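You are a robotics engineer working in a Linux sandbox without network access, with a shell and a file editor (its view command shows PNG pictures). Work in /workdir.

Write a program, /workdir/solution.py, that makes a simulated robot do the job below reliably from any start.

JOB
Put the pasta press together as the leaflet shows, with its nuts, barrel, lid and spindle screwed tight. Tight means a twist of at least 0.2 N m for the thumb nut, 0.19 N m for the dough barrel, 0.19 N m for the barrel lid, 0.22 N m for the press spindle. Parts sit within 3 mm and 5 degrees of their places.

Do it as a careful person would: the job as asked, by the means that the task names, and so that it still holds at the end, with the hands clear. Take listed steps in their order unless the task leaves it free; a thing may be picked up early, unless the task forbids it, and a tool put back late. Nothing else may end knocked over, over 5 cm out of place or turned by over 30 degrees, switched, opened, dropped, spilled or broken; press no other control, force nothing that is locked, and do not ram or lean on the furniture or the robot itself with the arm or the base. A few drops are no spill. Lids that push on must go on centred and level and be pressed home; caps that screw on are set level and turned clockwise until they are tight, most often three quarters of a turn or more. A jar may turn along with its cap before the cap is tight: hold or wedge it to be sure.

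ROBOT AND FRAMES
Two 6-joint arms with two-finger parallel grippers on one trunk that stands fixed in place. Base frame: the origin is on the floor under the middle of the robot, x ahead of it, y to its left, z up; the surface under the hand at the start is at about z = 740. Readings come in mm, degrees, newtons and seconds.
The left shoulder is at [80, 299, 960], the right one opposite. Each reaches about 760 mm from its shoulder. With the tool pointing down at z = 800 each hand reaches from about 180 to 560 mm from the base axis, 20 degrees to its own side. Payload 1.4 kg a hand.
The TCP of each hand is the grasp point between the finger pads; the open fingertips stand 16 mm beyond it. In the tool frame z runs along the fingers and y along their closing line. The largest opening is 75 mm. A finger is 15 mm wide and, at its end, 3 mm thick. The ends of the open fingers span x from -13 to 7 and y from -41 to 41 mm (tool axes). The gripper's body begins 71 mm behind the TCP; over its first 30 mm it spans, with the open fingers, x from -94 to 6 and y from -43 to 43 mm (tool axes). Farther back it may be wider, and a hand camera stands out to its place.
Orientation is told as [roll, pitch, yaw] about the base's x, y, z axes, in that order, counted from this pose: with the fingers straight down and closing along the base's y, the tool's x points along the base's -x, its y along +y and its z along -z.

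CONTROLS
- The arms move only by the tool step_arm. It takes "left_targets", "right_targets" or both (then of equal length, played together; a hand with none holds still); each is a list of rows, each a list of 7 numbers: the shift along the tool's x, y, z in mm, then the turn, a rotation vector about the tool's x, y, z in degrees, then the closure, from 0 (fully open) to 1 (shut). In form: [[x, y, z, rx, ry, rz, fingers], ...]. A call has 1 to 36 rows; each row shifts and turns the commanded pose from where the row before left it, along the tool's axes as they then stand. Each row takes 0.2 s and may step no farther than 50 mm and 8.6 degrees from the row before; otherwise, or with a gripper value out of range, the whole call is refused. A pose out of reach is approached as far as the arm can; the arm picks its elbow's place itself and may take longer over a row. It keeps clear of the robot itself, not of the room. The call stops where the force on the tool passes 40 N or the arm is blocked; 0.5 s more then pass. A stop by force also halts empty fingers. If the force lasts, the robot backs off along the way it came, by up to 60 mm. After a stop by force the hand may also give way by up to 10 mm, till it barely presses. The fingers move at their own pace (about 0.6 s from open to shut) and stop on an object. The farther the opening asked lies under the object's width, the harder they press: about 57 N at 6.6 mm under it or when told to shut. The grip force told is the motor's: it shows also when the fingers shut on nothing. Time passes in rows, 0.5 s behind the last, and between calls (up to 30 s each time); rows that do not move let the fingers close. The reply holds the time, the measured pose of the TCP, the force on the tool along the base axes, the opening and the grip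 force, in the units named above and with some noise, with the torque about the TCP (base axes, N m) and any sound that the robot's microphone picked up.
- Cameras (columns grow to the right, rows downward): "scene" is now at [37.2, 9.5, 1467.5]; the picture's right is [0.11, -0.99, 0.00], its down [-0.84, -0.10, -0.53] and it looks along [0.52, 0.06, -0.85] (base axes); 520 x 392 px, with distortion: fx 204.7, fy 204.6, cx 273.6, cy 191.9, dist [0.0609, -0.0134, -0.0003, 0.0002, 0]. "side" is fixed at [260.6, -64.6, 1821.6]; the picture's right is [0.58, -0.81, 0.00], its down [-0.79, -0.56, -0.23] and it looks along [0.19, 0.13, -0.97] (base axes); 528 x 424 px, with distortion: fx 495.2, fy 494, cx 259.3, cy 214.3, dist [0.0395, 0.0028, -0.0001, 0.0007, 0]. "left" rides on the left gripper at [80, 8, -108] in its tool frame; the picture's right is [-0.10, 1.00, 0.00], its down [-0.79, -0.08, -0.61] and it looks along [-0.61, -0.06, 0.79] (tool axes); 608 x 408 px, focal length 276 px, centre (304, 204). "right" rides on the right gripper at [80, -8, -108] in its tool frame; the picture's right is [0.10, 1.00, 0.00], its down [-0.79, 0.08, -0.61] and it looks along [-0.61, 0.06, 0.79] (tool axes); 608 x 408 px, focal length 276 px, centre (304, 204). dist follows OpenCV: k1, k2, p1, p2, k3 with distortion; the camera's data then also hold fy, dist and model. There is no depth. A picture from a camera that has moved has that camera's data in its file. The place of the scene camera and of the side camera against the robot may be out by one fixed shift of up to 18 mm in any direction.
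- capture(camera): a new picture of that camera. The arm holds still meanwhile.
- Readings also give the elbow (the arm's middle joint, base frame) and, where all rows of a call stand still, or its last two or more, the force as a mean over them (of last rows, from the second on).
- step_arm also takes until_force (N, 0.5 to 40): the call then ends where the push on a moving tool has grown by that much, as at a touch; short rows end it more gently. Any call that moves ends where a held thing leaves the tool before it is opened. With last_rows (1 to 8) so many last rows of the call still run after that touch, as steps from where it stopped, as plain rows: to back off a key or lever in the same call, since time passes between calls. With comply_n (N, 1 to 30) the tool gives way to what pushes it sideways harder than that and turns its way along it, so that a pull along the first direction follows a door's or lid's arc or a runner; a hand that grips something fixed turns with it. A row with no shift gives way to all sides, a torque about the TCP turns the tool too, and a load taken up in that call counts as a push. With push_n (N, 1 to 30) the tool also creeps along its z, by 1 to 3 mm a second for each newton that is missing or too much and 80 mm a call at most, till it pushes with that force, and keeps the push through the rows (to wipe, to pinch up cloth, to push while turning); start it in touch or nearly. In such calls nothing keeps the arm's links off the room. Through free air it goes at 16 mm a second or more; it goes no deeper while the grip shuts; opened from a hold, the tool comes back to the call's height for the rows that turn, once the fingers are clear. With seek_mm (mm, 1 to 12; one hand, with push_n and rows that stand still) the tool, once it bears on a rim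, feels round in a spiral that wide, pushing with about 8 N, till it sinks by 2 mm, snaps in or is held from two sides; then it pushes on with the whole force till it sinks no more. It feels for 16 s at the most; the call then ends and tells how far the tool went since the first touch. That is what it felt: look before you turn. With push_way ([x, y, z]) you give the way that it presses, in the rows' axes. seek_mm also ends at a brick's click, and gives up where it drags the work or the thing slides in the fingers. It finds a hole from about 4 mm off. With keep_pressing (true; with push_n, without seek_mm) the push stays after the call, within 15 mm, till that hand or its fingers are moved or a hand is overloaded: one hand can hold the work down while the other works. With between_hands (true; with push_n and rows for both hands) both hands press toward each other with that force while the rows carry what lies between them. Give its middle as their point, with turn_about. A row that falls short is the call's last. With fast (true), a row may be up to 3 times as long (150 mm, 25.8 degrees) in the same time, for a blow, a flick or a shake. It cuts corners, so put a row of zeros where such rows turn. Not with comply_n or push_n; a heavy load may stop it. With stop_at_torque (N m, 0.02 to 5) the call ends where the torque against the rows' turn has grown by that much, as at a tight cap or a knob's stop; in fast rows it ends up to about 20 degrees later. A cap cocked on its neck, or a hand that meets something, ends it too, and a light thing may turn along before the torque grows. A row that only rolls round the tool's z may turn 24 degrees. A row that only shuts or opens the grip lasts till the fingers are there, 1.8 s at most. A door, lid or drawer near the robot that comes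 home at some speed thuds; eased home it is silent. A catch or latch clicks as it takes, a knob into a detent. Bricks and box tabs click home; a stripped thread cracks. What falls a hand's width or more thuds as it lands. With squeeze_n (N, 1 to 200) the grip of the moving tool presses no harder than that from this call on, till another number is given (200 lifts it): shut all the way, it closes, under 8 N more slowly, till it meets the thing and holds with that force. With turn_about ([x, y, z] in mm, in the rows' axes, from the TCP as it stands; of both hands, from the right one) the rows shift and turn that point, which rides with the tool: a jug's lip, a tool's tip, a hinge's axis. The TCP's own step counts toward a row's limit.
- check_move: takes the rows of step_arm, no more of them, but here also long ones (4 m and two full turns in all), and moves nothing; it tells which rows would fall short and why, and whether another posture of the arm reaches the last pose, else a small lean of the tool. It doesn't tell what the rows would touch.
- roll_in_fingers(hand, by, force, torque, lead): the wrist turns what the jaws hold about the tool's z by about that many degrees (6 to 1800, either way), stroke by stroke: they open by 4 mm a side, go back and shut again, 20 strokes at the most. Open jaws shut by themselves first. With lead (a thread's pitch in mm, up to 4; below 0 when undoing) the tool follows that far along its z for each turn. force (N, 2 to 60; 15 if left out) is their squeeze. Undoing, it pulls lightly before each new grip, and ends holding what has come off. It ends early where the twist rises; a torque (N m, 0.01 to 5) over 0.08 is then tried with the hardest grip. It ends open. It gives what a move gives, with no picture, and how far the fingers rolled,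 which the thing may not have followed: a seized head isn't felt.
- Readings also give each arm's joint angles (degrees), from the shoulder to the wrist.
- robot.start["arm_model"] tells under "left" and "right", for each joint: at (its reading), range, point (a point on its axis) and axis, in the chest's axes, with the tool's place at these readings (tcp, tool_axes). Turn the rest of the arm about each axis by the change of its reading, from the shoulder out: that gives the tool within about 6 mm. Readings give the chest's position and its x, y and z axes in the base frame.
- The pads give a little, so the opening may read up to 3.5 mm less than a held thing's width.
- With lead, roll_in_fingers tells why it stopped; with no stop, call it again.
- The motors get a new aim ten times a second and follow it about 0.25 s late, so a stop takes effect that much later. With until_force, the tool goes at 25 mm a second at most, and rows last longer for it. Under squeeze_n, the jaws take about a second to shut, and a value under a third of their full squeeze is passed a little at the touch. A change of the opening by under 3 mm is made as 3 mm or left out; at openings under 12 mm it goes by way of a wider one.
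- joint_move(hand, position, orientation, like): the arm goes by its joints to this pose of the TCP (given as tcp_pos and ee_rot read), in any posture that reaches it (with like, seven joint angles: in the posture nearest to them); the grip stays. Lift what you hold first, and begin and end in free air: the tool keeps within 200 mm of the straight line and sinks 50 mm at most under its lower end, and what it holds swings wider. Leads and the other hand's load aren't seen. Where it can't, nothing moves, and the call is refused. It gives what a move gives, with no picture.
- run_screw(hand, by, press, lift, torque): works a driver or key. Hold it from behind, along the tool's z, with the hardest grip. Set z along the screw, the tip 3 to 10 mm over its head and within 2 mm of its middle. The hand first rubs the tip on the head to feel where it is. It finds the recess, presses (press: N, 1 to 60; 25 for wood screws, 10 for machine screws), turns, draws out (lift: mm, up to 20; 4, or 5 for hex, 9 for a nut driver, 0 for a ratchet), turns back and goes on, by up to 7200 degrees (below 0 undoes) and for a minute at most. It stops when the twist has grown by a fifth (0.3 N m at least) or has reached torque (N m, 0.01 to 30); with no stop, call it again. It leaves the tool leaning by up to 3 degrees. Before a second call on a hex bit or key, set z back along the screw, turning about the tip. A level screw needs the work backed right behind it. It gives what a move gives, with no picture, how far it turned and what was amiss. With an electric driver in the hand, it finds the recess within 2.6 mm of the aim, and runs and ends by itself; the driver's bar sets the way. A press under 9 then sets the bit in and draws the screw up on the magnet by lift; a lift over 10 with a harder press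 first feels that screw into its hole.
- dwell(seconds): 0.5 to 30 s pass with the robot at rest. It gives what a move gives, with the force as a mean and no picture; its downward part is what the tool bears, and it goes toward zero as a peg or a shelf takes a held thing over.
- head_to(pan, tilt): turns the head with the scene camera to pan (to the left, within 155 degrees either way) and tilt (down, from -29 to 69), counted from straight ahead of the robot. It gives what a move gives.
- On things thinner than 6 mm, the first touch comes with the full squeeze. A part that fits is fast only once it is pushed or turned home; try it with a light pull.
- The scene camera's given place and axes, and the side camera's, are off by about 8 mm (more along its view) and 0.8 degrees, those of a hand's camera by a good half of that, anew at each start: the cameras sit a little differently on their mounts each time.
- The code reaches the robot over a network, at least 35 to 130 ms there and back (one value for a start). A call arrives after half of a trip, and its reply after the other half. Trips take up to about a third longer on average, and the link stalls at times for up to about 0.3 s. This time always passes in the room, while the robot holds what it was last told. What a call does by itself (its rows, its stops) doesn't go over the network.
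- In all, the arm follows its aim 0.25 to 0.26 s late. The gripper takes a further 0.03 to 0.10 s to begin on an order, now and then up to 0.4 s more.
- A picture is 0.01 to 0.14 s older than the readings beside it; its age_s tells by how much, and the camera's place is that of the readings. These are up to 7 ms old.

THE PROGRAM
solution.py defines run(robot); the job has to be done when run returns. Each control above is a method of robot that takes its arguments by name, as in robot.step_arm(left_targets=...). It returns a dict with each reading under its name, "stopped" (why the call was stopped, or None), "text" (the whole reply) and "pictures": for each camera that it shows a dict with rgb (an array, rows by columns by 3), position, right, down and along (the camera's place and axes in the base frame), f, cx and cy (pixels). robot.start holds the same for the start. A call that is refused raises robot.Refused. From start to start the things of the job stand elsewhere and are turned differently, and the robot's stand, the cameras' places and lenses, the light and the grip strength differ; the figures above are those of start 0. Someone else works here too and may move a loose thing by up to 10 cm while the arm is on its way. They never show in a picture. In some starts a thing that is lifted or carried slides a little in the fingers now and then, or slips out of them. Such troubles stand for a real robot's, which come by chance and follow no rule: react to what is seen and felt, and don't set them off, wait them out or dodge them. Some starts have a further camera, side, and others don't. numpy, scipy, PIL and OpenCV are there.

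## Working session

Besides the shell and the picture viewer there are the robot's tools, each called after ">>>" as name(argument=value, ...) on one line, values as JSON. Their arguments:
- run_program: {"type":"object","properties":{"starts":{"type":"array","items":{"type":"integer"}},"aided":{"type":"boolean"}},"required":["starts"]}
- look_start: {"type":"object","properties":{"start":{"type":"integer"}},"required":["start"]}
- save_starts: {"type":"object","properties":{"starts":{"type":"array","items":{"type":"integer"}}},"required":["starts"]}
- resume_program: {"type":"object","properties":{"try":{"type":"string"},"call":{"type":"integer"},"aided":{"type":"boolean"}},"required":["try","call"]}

Start 0 reads:
time: 0.0
left_tcp_pos: [313.6, 293.6, 988.1]
left_ee_rot: [1.1, -0.7, -0.2]
left_force: [0.5, 0.5, -0.3]
left_moment: [0.03, 0.01, 0.01]
left_finger_gap: 74.9
left_gripper_force: 0.0
left_joint angles: [1.9, 4.9, 0.0, 97.5, 76.9, 91.1, 1.7]
left_elbow: [102.9, 298.9, 1222.9]
right_tcp_pos: [300.5, -394.6, 985.7]
right_ee_rot: [0.2, 1.4, -0.8]
right_force: [-0.2, -0.4, 0.7]
right_moment: [0.02, -0.01, 0.0]
right_finger_gap: 74.9
right_gripper_force: 0.0
right_joint angles: [-18.3, 7.4, 0.0, 95.7, 78.4, 90.3, -17.5]
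right_elbow: [111.0, -317.0, 1222.2]
chest position: [-0.1, 0.1, 959.8]
chest axes: [[1.0, -0.0004, 0.0], [0.0004, 1.0, 0.0], [0.0, 0.0, 1.0]]
head pan, tilt: [6.5, 58.2]
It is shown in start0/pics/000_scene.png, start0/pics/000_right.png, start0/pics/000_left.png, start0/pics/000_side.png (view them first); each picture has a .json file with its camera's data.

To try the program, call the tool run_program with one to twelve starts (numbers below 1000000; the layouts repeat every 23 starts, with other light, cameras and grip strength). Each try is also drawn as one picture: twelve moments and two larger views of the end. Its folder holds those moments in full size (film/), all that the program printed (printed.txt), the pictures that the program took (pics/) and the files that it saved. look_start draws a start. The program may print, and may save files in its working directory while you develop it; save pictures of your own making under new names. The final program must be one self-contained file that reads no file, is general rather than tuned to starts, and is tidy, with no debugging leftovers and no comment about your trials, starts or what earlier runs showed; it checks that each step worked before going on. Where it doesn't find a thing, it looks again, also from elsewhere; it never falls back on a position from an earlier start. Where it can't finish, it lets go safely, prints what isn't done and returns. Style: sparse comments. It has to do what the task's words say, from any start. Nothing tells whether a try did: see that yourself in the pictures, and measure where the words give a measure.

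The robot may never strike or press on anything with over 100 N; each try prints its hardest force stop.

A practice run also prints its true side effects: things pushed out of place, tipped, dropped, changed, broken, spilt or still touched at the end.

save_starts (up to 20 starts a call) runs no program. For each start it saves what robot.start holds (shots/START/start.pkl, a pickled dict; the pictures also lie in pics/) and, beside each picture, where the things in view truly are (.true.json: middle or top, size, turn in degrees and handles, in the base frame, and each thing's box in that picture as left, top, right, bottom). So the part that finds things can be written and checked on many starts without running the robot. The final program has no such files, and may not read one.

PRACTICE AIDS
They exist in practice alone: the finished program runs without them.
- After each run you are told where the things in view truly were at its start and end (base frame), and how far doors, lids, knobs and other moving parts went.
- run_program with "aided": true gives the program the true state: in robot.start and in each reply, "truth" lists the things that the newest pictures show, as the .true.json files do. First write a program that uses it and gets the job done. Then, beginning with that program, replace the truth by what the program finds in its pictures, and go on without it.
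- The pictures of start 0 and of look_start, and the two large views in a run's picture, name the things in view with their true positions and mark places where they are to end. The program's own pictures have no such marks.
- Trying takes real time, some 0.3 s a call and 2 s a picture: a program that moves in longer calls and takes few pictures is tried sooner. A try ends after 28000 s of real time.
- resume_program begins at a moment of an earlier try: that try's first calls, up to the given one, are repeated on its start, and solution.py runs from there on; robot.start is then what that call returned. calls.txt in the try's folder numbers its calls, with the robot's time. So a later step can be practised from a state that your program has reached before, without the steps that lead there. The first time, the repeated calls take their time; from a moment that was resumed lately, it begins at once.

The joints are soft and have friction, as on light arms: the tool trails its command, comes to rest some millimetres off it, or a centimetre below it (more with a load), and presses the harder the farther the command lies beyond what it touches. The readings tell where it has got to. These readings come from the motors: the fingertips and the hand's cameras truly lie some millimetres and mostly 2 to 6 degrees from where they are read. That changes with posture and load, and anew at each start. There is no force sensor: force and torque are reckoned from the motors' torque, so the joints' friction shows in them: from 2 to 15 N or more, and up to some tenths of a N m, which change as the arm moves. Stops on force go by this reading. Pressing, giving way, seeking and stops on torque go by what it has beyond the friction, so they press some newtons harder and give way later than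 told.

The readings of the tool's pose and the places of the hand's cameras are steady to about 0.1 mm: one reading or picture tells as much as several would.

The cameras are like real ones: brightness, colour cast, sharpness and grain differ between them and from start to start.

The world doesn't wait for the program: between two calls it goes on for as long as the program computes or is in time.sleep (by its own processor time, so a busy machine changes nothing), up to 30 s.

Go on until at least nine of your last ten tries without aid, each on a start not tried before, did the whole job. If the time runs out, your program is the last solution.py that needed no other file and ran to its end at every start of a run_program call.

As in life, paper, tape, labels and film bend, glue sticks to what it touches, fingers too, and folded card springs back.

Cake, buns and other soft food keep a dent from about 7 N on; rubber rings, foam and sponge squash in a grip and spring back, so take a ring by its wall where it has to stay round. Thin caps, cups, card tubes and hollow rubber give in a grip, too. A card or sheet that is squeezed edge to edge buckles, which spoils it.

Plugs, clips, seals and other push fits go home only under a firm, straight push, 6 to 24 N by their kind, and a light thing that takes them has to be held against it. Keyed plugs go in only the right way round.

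```bash
cd /workdir; ls -laR . | head -100; nproc; free -g; python3 -c "import numpy, scipy, cv2, PIL; print(numpy.__version__, scipy.__version__, cv2.__version__, PIL.__version__)"; python3 --version; pip list 2>/dev/null
```

```text
.:
total 16
drwxr-xr-x  4 agent agent 4096 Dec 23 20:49 .
drwxr-xr-x 22 root  root  4096 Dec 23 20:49 ..
drwxr-xr-x  2 agent agent 4096 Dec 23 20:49 pics
drwxr-xr-x  3 agent agent 4096 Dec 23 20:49 start0

./pics:
total 8
drwxr-xr-x 2 agent agent 4096 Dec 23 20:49 .
drwxr-xr-x 4 agent agent 4096 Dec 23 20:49 ..

./start0:
total 12
drwxr-xr-x 3 agent agent 4096 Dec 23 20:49 .
drwxr-xr-x 4 agent agent 4096 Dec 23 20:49 ..
drwxr-xr-x 2 agent agent 4096 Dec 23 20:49 pics

./start0/pics:
total 1352
drwxr-xr-x 2 agent agent   4096 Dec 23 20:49 .
drwxr-xr-x 3 agent agent   4096 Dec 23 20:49 ..
-rw-r--r-- 1 agent agent    197 Jan  1  1970 000_left.json
-rw-r--r-- 1 agent agent 386175 Jan  1  1970 000_left.png
-rw-r--r-- 1 agent agent    196 Jan  1  1970 000_right.json
-rw-r--r-- 1 agent agent 317292 Jan  1  1970 000_right.png
-rw-r--r-- 1 agent agent    271 Jan  1  1970 000_scene.json
-rw-r--r-- 1 agent agent 320473 Jan  1  1970 000_scene.png
-rw-r--r-- 1 agent agent    274 Jan  1  1970 000_side.json
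-rw-r--r-- 1 agent agent 324026 Jan  1  1970 000_side.png
2
               total        used        free      shared  buff/cache   available
Mem:               3           0           3           0           0           3
Swap:              0           0           0
2.3.5 1.16.1 4.12.0 12.3.0
Python 3.13.15
```

View /workdir/start0/pics/000_scene.png

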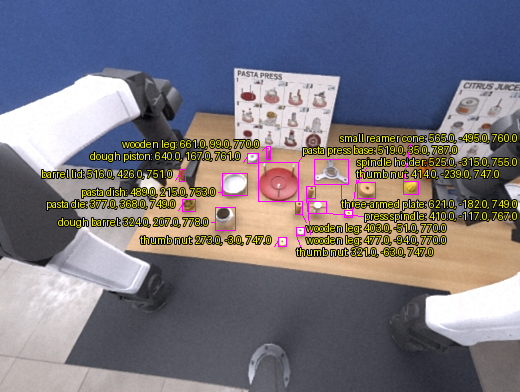

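View /workdir/start0/pics/000_right.png

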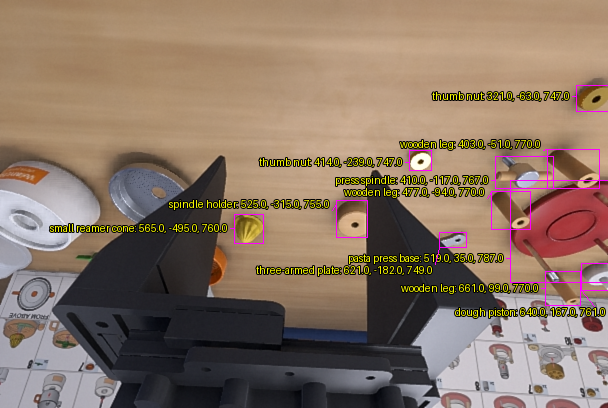

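View /workdir/start0/pics/000_left.png

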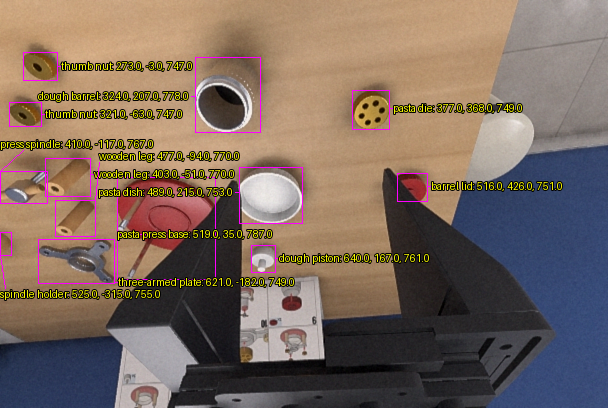

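View /workdir/start0/pics/000_side.png

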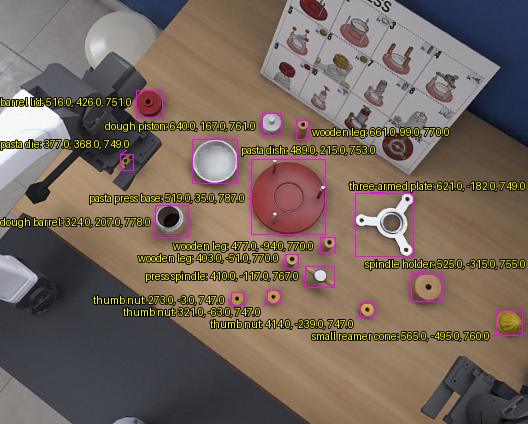

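>>> save_starts(starts=[0,1,2,3,4,5,6,7,8,9,10,11,12,13,14,15,16,17,18,19])

```text
shots/0: start.pkl, pics/000_scene.true.json, pics/000_right.true.json, pics/000_left.true.json, pics/000_side.true.json
shots/1: start.pkl, pics/000_scene.true.json, pics/000_right.true.json, pics/000_left.true.json, pics/000_side.true.json
shots/2: start.pkl, pics/000_scene.true.json, pics/000_right.true.json, pics/000_left.true.json, pics/000_side.true.json
shots/3: start.pkl, pics/000_scene.true.json, pics/000_right.true.json, pics/000_left.true.json, pics/000_side.true.json
shots/4: start.pkl, pics/000_scene.true.json, pics/000_right.true.json, pics/000_left.true.json, pics/000_side.true.json
shots/5: start.pkl, pics/000_scene.true.json, pics/000_right.true.json, pics/000_left.true.json, pics/000_side.true.json
shots/6: start.pkl, pics/000_scene.true.json, pics/000_right.true.json, pics/000_left.true.json, pics/000_side.true.json
shots/7: start.pkl, pics/000_scene.true.json, pics/000_right.true.json, pics/000_left.true.json, pics/000_side.true.json
shots/8: start.pkl, pics/000_scene.true.json, pics/000_right.true.json, pics/000_left.true.json, pics/000_side.true.json
shots/9: start.pkl, pics/000_scene.true.json, pics/000_right.true.json, pics/000_left.true.json, pics/000_side.true.json
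shots/10: start.pkl, pics/000_scene.true.json, pics/000_right.true.json, pics/000_left.true.json, pics/000_side.true.json
shots/11: start.pkl, pics/000_scene.true.json, pics/000_right.true.json, pics/000_left.true.json, pics/000_side.true.json
shots/12: start.pkl, pics/000_scene.true.json, pics/000_right.true.json, pics/000_left.true.json, pics/000_side.true.json
shots/13: start.pkl, pics/000_scene.true.json, pics/000_right.true.json, pics/000_left.true.json, pics/000_side.true.json
shots/14: start.pkl, pics/000_scene.true.json, pics/000_right.true.json, pics/000_left.true.json, pics/000_side.true.json
shots/15: start.pkl, pics/000_scene.true.json, pics/000_right.true.json, pics/000_left.true.json, pics/000_side.true.json
shots/16: start.pkl, pics/000_scene.true.json, pics/000_right.true.json, pics/000_left.true.json, pics/000_side.true.json
shots/17: start.pkl, pics/000_scene.true.json, pics/000_right.true.json, pics/000_left.true.json, pics/000_side.true.json
shots/18: start.pkl, pics/000_scene.true.json, pics/000_right.true.json, pics/000_left.true.json, pics/000_side.true.json
shots/19: start.pkl, pics/000_scene.true.json, pics/000_right.true.json, pics/000_left.true.json, pics/000_side.true.json
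```

```bash
cd /workdir; cat start0/pics/*.json; echo; ls -R shots | head -40; cat shots/0/pics/*scene.true.json
```

```text
{"position": [233.3, 300.2, 1095.6], "right": [0.1024, 0.9946, 0.0203], "down": [0.7782, -0.0929, 0.6212], "along": [0.6197, -0.0479, -0.7834], "f": 275.5, "cx": 304.0, "cy": 204.0, "age_s": 0.048}{"position": [222.7, -402.0, 1094.9], "right": [-0.0813, 0.9967, 0.0056], "down": [0.8025, 0.0622, 0.5933], "along": [0.591, 0.0527, -0.8049], "f": 275.5, "cx": 304.0, "cy": 204.0, "age_s": 0.044}{"position": [37.2, 9.5, 1467.5], "right": [0.1136, -0.9935, 0.0], "down": [-0.8442, -0.0965, -0.5273], "along": [0.5239, 0.0599, -0.8497], "f": 204.7, "cx": 273.6, "cy": 191.9, "fy": 204.6, "dist": [0.0609, -0.0134, -0.0003, 0.0002, 0], "model": "radial", "age_s": 0.03}{"position": [260.6, -64.6, 1821.6], "right": [0.5798, -0.8147, 0.0], "down": [-0.7932, -0.5645, -0.2282], "along": [0.1859, 0.1323, -0.9736], "f": 495.2, "cx": 259.3, "cy": 214.3, "fy": 494.0, "dist": [0.0395, 0.0028, -0.0001, 0.0007, 0], "model": "radial", "age_s": 0.042}
shots:
0
1
10
11
12
13
14
15
16
17
18
19
2
3
4
5
6
7
8
9

shots/0:
pics
start.pkl

shots/0/pics:
000_left.json
000_left.png
000_left.true.json
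000_right.json
000_right.png
000_right.true.json
000_scene.json
000_scene.png
000_scene.true.json
000_side.json
000_side.png
000_side.true.json

{"time_s": 0.0, "things": [{"name": "pasta press base", "centre": [519.0, 35.0, 787.0], "size": [164.0, 164.0, 95.0], "yaw": 95.0, "tilt": 0, "foot_top_z": [740.0, 835.0], "box": [258, 162, 298, 201]}, {"name": "pasta dish", "centre": [489.0, 215.0, 753.0], "size": [100.0, 100.0, 26.0], "yaw": -42.0, "tilt": 0, "foot_top_z": [740.0, 766.0], "box": [222, 173, 247, 195]}, {"name": "three-armed plate", "centre": [621.0, -182.0, 749.0], "size": [139.0, 125.0, 18.0], "yaw": -90.0, "tilt": 0, "foot_top_z": [740.0, 758.0], "box": [314, 159, 348, 184]}, {"name": "wooden leg", "centre": [403.0, -51.0, 770.0], "size": [22.0, 21.0, 60.0], "yaw": -82.0, "tilt": 0, "foot_top_z": [740.0, 800.0], "box": [295, 201, 302, 214]}, {"name": "wooden leg", "centre": [661.0, 99.0, 770.0], "size": [22.0, 21.0, 60.0], "yaw": 109.0, "tilt": 0, "foot_top_z": [740.0, 800.0], "box": [266, 146, 270, 159]}, {"name": "wooden leg", "centre": [477.0, -94.0, 770.0], "size": [22.0, 21.0, 60.0], "yaw": -2.0, "tilt": 0, "foot_top_z": [740.0, 800.0], "box": [306, 186, 315, 198]}, {"name": "pasta die", "centre": [377.0, 368.0, 749.0], "size": [44.0, 44.0, 18.0], "yaw": 38.0, "tilt": 0, "foot_top_z": [740.0, 758.0], "box": [182, 199, 195, 211]}, {"name": "dough piston", "centre": [640.0, 167.0, 761.0], "size": [44.0, 44.0, 42.0], "yaw": -167.0, "tilt": 0, "foot_top_z": [740.0, 782.0], "box": [247, 153, 258, 163]}, {"name": "dough barrel", "centre": [324.0, 207.0, 778.0], "size": [58.0, 58.0, 77.0], "yaw": -172.0, "tilt": 0, "foot_top_z": [740.0, 817.0], "box": [215, 207, 235, 230]}, {"name": "barrel lid", "centre": [516.0, 426.0, 751.0], "size": [58.0, 58.0, 22.0], "yaw":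 -76.0, "tilt": 0, "foot_top_z": [740.0, 762.0], "box": [179, 169, 185, 181]}, {"name": "press spindle", "centre": [410.0, -117.0, 767.0], "size": [66.0, 27.0, 55.0], "yaw": -87.0, "tilt": 0, "foot_top_z": [740.0, 795.0], "box": [308, 201, 326, 213]}, {"name": "thumb nut", "centre": [321.0, -63.0, 747.0], "size": [27.0, 26.0, 14.0], "yaw": 126.0, "tilt": 0, "foot_top_z": [740.0, 754.0], "box": [296, 227, 304, 235]}, {"name": "thumb nut", "centre": [273.0, -3.0, 747.0], "size": [27.0, 26.0, 14.0], "yaw": -128.0, "tilt": 0, "foot_top_z": [740.0, 754.0], "box": [278, 237, 286, 246]}, {"name": "thumb nut", "centre": [414.0, -239.0, 747.0], "size": [27.0, 26.0, 14.0], "yaw": -38.0, "tilt": 0, "foot_top_z": [740.0, 754.0], "box": [344, 210, 352, 217]}, {"name": "spindle holder", "centre": [525.0, -315.0, 755.0], "size": [56.0, 56.0, 30.0], "yaw": -90.0, "tilt": 0, "foot_top_z": [740.0, 770.0], "box": [357, 182, 375, 198]}, {"name": "small reamer cone", "centre": [565.0, -495.0, 760.0], "size": [52.0, 52.0, 40.0], "yaw": -90.0, "tilt": 0, "foot_top_z": [740.0, 780.0], "box": [403, 181, 418, 194]}]}
```

```bash
cd /workdir; python3 -c "
import pickle
s=pickle.load(open('shots/0/start.pkl','rb'))
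for k,v in s.items():
    if k=='pictures':
        for c,p in v.items(): print(c,{a:(b.shape if a=='rgb' else b) for a,b in p.items()})
    else: print(k,':',v)
"
python3 -c "
from PIL import Image
im=Image.open('/workdir/shots/0/pics/000_side.png').crop((240,0,528,200)).resize((1440,1000),Image.LANCZOS);im.save('/tmp/a.png')
import os
W=Image.new('RGB',(520*3,392*3))
for i in range(9):
    W.paste(Image.open(f'/workdir/shots/{i}/pics/000_scene.png').resize((520,392)),((i%3)*520,(i//3)*392))
W.save('/tmp/b.png')
"
```

```text
stopped : None
text : time: 0.0
left_tcp_pos: [313.6, 293.6, 988.1]
left_ee_rot: [1.1, -0.7, -0.2]
left_force: [0.5, 0.5, -0.3]
left_moment: [0.03, 0.01, 0.01]
left_finger_gap: 74.9
left_gripper_force: 0.0
left_joint angles: [1.9, 4.9, 0.0, 97.5, 76.9, 91.1, 1.7]
left_elbow: [102.9, 298.9, 1222.9]
right_tcp_pos: [300.5, -394.6, 985.7]
right_ee_rot: [0.2, 1.4, -0.8]
right_force: [-0.2, -0.4, 0.7]
right_moment: [0.02, -0.01, 0.0]
right_finger_gap: 74.9
right_gripper_force: 0.0
right_joint angles: [-18.3, 7.4, 0.0, 95.7, 78.4, 90.3, -17.5]
right_elbow: [111.0, -317.0, 1222.2]
chest position: [-0.1, 0.1, 959.8]
chest axes: [[1.0, -0.0004, 0.0], [0.0004, 1.0, 0.0], [0.0, 0.0, 1.0]]
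head pan, tilt: [6.5, 58.2]
time : 0.0
left_tcp_pos : [313.6, 293.6, 988.1]
left_ee_rot : [1.1, -0.7, -0.2]
left_force : [0.5, 0.5, -0.3]
left_moment : [0.03, 0.01, 0.01]
left_finger_gap : 74.9
left_gripper_force : 0.0
left_joint angles : [1.9, 4.9, 0.0, 97.5, 76.9, 91.1, 1.7]
left_elbow : [102.9, 298.9, 1222.9]
right_tcp_pos : [300.5, -394.6, 985.7]
right_ee_rot : [0.2, 1.4, -0.8]
right_force : [-0.2, -0.4, 0.7]
right_moment : [0.02, -0.01, 0.0]
right_finger_gap : 74.9
right_gripper_force : 0.0
right_joint angles : [-18.3, 7.4, 0.0, 95.7, 78.4, 90.3, -17.5]
right_elbow : [111.0, -317.0, 1222.2]
chest position : [-0.1, 0.1, 959.8]
chest axes : [[1.0, -0.0004, 0.0], [0.0004, 1.0, 0.0], [0.0, 0.0, 1.0]]
head pan, tilt : [6.5, 58.2]
scene {'position': array([  37.2,    9.5, 1467.5]), 'right': array([ 0.1136, -0.9935,  0.    ]), 'down': array([-0.8442, -0.0965, -0.5273]), 'along': array([ 0.5239,  0.0599, -0.8497]), 'f': 204.7, 'cx': 273.6, 'cy': 191.9, 'fy': 204.6, 'dist': array([ 0.0609, -0.0134, -0.0003,  0.0002,  0.    ]), 'model': 'radial', 'age_s': 0.03, 'rgb': (392, 520, 3)}
right {'position': array([ 222.7, -402. , 1094.9]), 'right': array([-0.0813,  0.9967,  0.0056]), 'down': array([0.8025, 0.0622, 0.5933]), 'along': array([ 0.591 ,  0.0527, -0.8049]), 'f': 275.5, 'cx': 304.0, 'cy': 204.0, 'age_s': 0.044, 'rgb': (408, 608, 3)}
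left {'position': array([ 233.3,  300.2, 1095.6]), 'right': array([0.1024, 0.9946, 0.0203]), 'down': array([ 0.7782, -0.0929,  0.6212]), 'along': array([ 0.6197, -0.0479, -0.7834]), 'f': 275.5, 'cx': 304.0, 'cy': 204.0, 'age_s': 0.048, 'rgb': (408, 608, 3)}
side {'position': array([ 260.6,  -64.6, 1821.6]), 'right': array([ 0.5798, -0.8147,  0.    ]), 'down': array([-0.7932, -0.5645, -0.2282]), 'along': array([ 0.1859,  0.1323, -0.9736]), 'f': 495.2, 'cx': 259.3, 'cy': 214.3, 'fy': 494.0, 'dist': array([ 0.0395,  0.0028, -0.0001,  0.0007,  0.    ]), 'model': 'radial', 'age_s': 0.042, 'rgb': (424, 528, 3)}
arm_model : {'left': {'at': [1.89, 4.88, 0.0, 97.55, 76.88, 91.13, 1.69], 'range': [[-148.0, 173.0], [-88.0, 118.0], [0.0, 0.0], [2.0, 175.0], [-88.0, 88.0], [2.0, 178.0], [-118.0, 118.0]], 'point': [[60.0, 300.0, -40.9], [80.0, 299.3, 0.0], [80.0, 299.3, 0.0], [102.4, 298.6, 263.0], [354.5, 290.2, 268.9], [394.8, 288.9, 195.4], [355.8, 290.9, 159.6]], 'axis': [[0.0, 0.0, -1.0], [0.033, 0.9995, 0.0], [0.0, 0.0, 0.0], [0.033, 0.9995, 0.0], [0.033, 0.9995, 0.0], [0.9994, -0.033, 0.0121], [-0.0127, -0.0194, 0.9997]], 'slides': [False, False, False, False, False, False, False], 'tcp': [313.5, 293.6, 28.1], 'tool_axes': [[-0.9999, 0.0036, -0.0126], [0.0033, 0.9998, 0.0194], [0.0127, 0.0194, -0.9997]]}, 'right': {'at': [-18.32, 7.37, 0.0, 95.69, 78.37, 90.25, -17.49], 'range': [[-148.0, 173.0], [-88.0, 118.0], [0.0, 0.0], [2.0, 175.0], [-88.0, 88.0], [2.0, 178.0], [-118.0, 118.0]], 'point': [[60.0, -300.0, -40.9], [79.0, -306.3, 0.0], [79.0, -306.3, 0.0], [111.1, -316.9, 261.8], [350.6, -396.2, 264.9], [386.3, -408.0, 190.0], [347.9, -395.5, 155.7]], 'axis': [[0.0, 0.0, 1.0], [0.3143, 0.9493, 0.0], [0.0, 0.0, 0.0], [0.3143, 0.9493, 0.0], [0.3143, 0.9493, 0.0], [-0.949, 0.3142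, 0.0249], [-0.025, 0.0036, -0.9997]], 'slides': [False, False, False, False, False, False, False], 'tcp': [300.7, -394.4, 25.8], 'tool_axes': [[-0.9996, 0.0143, 0.0251], [0.0144, 0.9999, 0.0032], [-0.025, 0.0036, -0.9997]]}}
```

View /tmp/a.png

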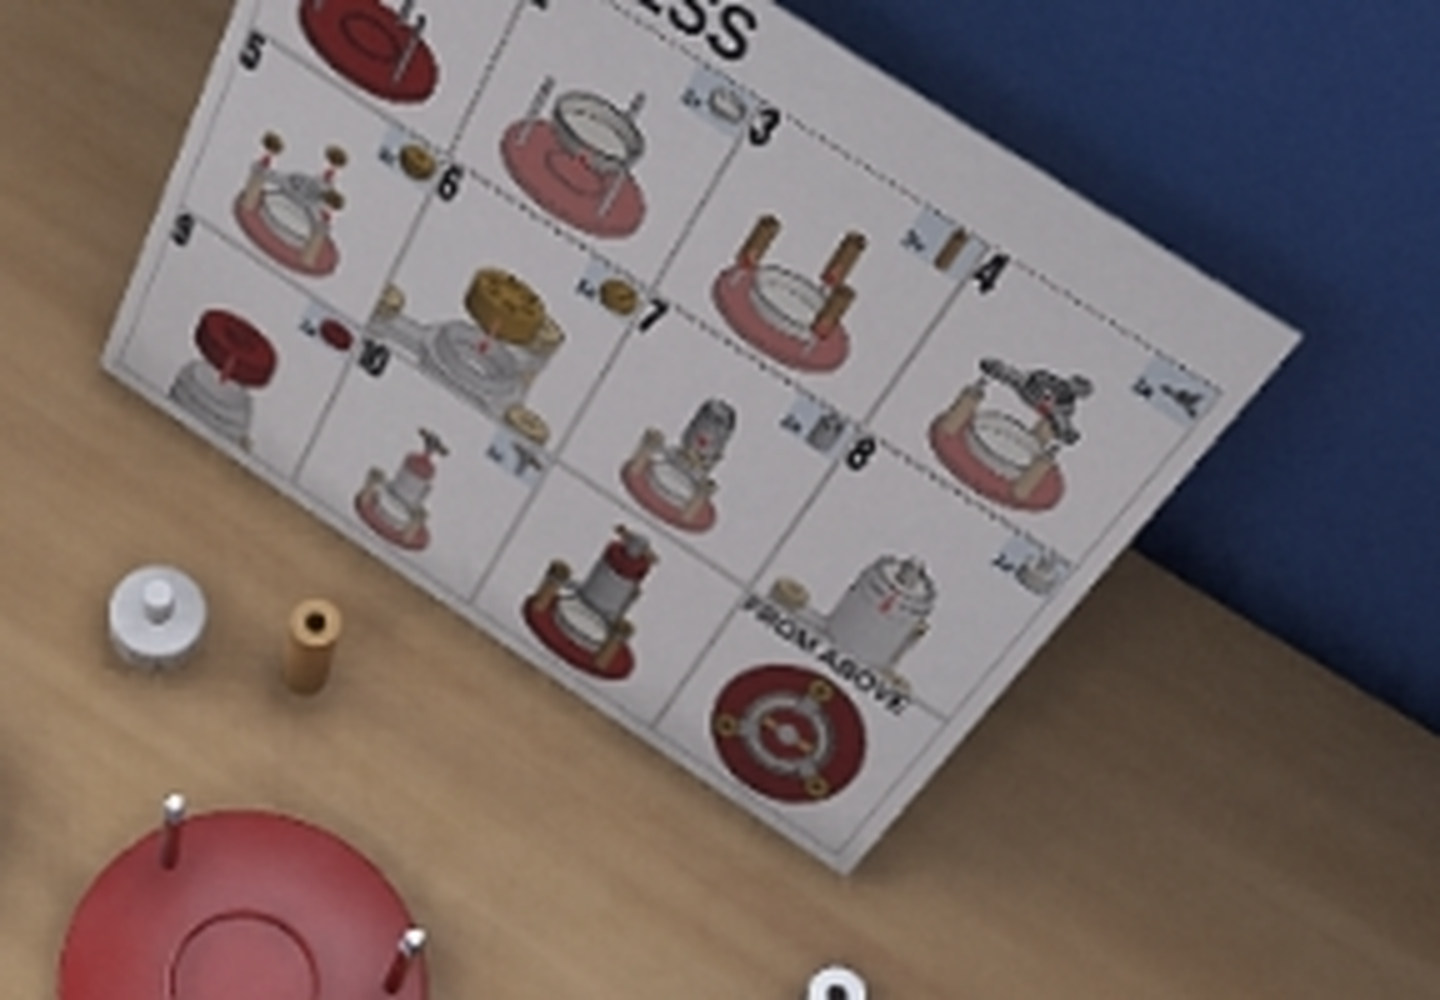

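View /tmp/b.png

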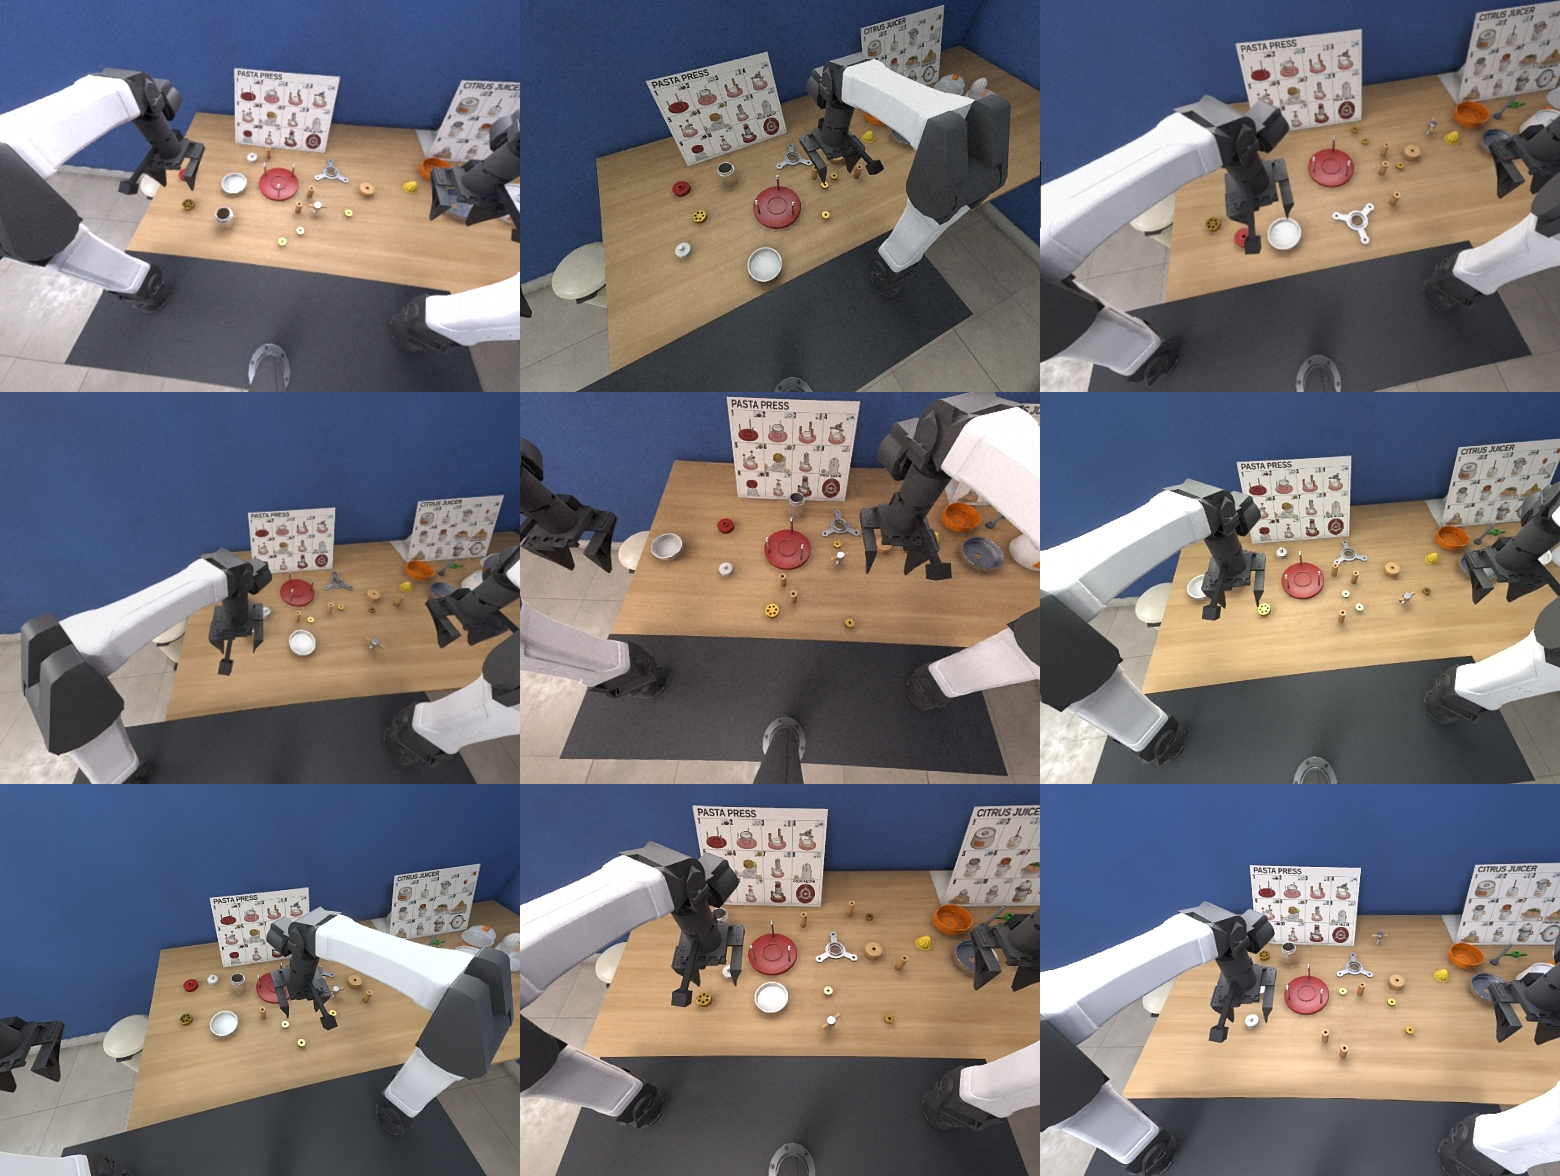

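>>> save_starts(starts=[20,21,22,23,24,25,26,27,28,29,30,31,32,33,34,35,36,37,38,39])

```text
shots/20: start.pkl, pics/000_scene.true.json, pics/000_right.true.json, pics/000_left.true.json, pics/000_side.true.json
shots/21: start.pkl, pics/000_scene.true.json, pics/000_right.true.json, pics/000_left.true.json, pics/000_side.true.json
shots/22: start.pkl, pics/000_scene.true.json, pics/000_right.true.json, pics/000_left.true.json, pics/000_side.true.json
shots/23: start.pkl, pics/000_scene.true.json, pics/000_right.true.json, pics/000_left.true.json, pics/000_side.true.json
shots/24: start.pkl, pics/000_scene.true.json, pics/000_right.true.json, pics/000_left.true.json, pics/000_side.true.json
shots/25: start.pkl, pics/000_scene.true.json, pics/000_right.true.json, pics/000_left.true.json, pics/000_side.true.json
shots/26: start.pkl, pics/000_scene.true.json, pics/000_right.true.json, pics/000_left.true.json, pics/000_side.true.json
shots/27: start.pkl, pics/000_scene.true.json, pics/000_right.true.json, pics/000_left.true.json, pics/000_side.true.json
shots/28: start.pkl, pics/000_scene.true.json, pics/000_right.true.json, pics/000_left.true.json, pics/000_side.true.json
shots/29: start.pkl, pics/000_scene.true.json, pics/000_right.true.json, pics/000_left.true.json, pics/000_side.true.json
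shots/30: start.pkl, pics/000_scene.true.json, pics/000_right.true.json, pics/000_left.true.json, pics/000_side.true.json
shots/31: start.pkl, pics/000_scene.true.json, pics/000_right.true.json, pics/000_left.true.json, pics/000_side.true.json
shots/32: start.pkl, pics/000_scene.true.json, pics/000_right.true.json, pics/000_left.true.json, pics/000_side.true.json
shots/33: start.pkl, pics/000_scene.true.json, pics/000_right.true.json, pics/000_left.true.json, pics/000_side.true.json
shots/34: start.pkl, pics/000_scene.true.json, pics/000_right.true.json, pics/000_left.true.json, pics/000_side.true.json
shots/35: start.pkl, pics/000_scene.true.json, pics/000_right.true.json, pics/000_left.true.json, pics/000_side.true.json
shots/36: start.pkl, pics/000_scene.true.json, pics/000_right.true.json, pics/000_left.true.json, pics/000_side.true.json
shots/37: start.pkl, pics/000_scene.true.json, pics/000_right.true.json, pics/000_left.true.json, pics/000_side.true.json
shots/38: start.pkl, pics/000_scene.true.json, pics/000_right.true.json, pics/000_left.true.json, pics/000_side.true.json
shots/39: start.pkl, pics/000_scene.true.json, pics/000_right.true.json, pics/000_left.true.json, pics/000_side.true.json
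```

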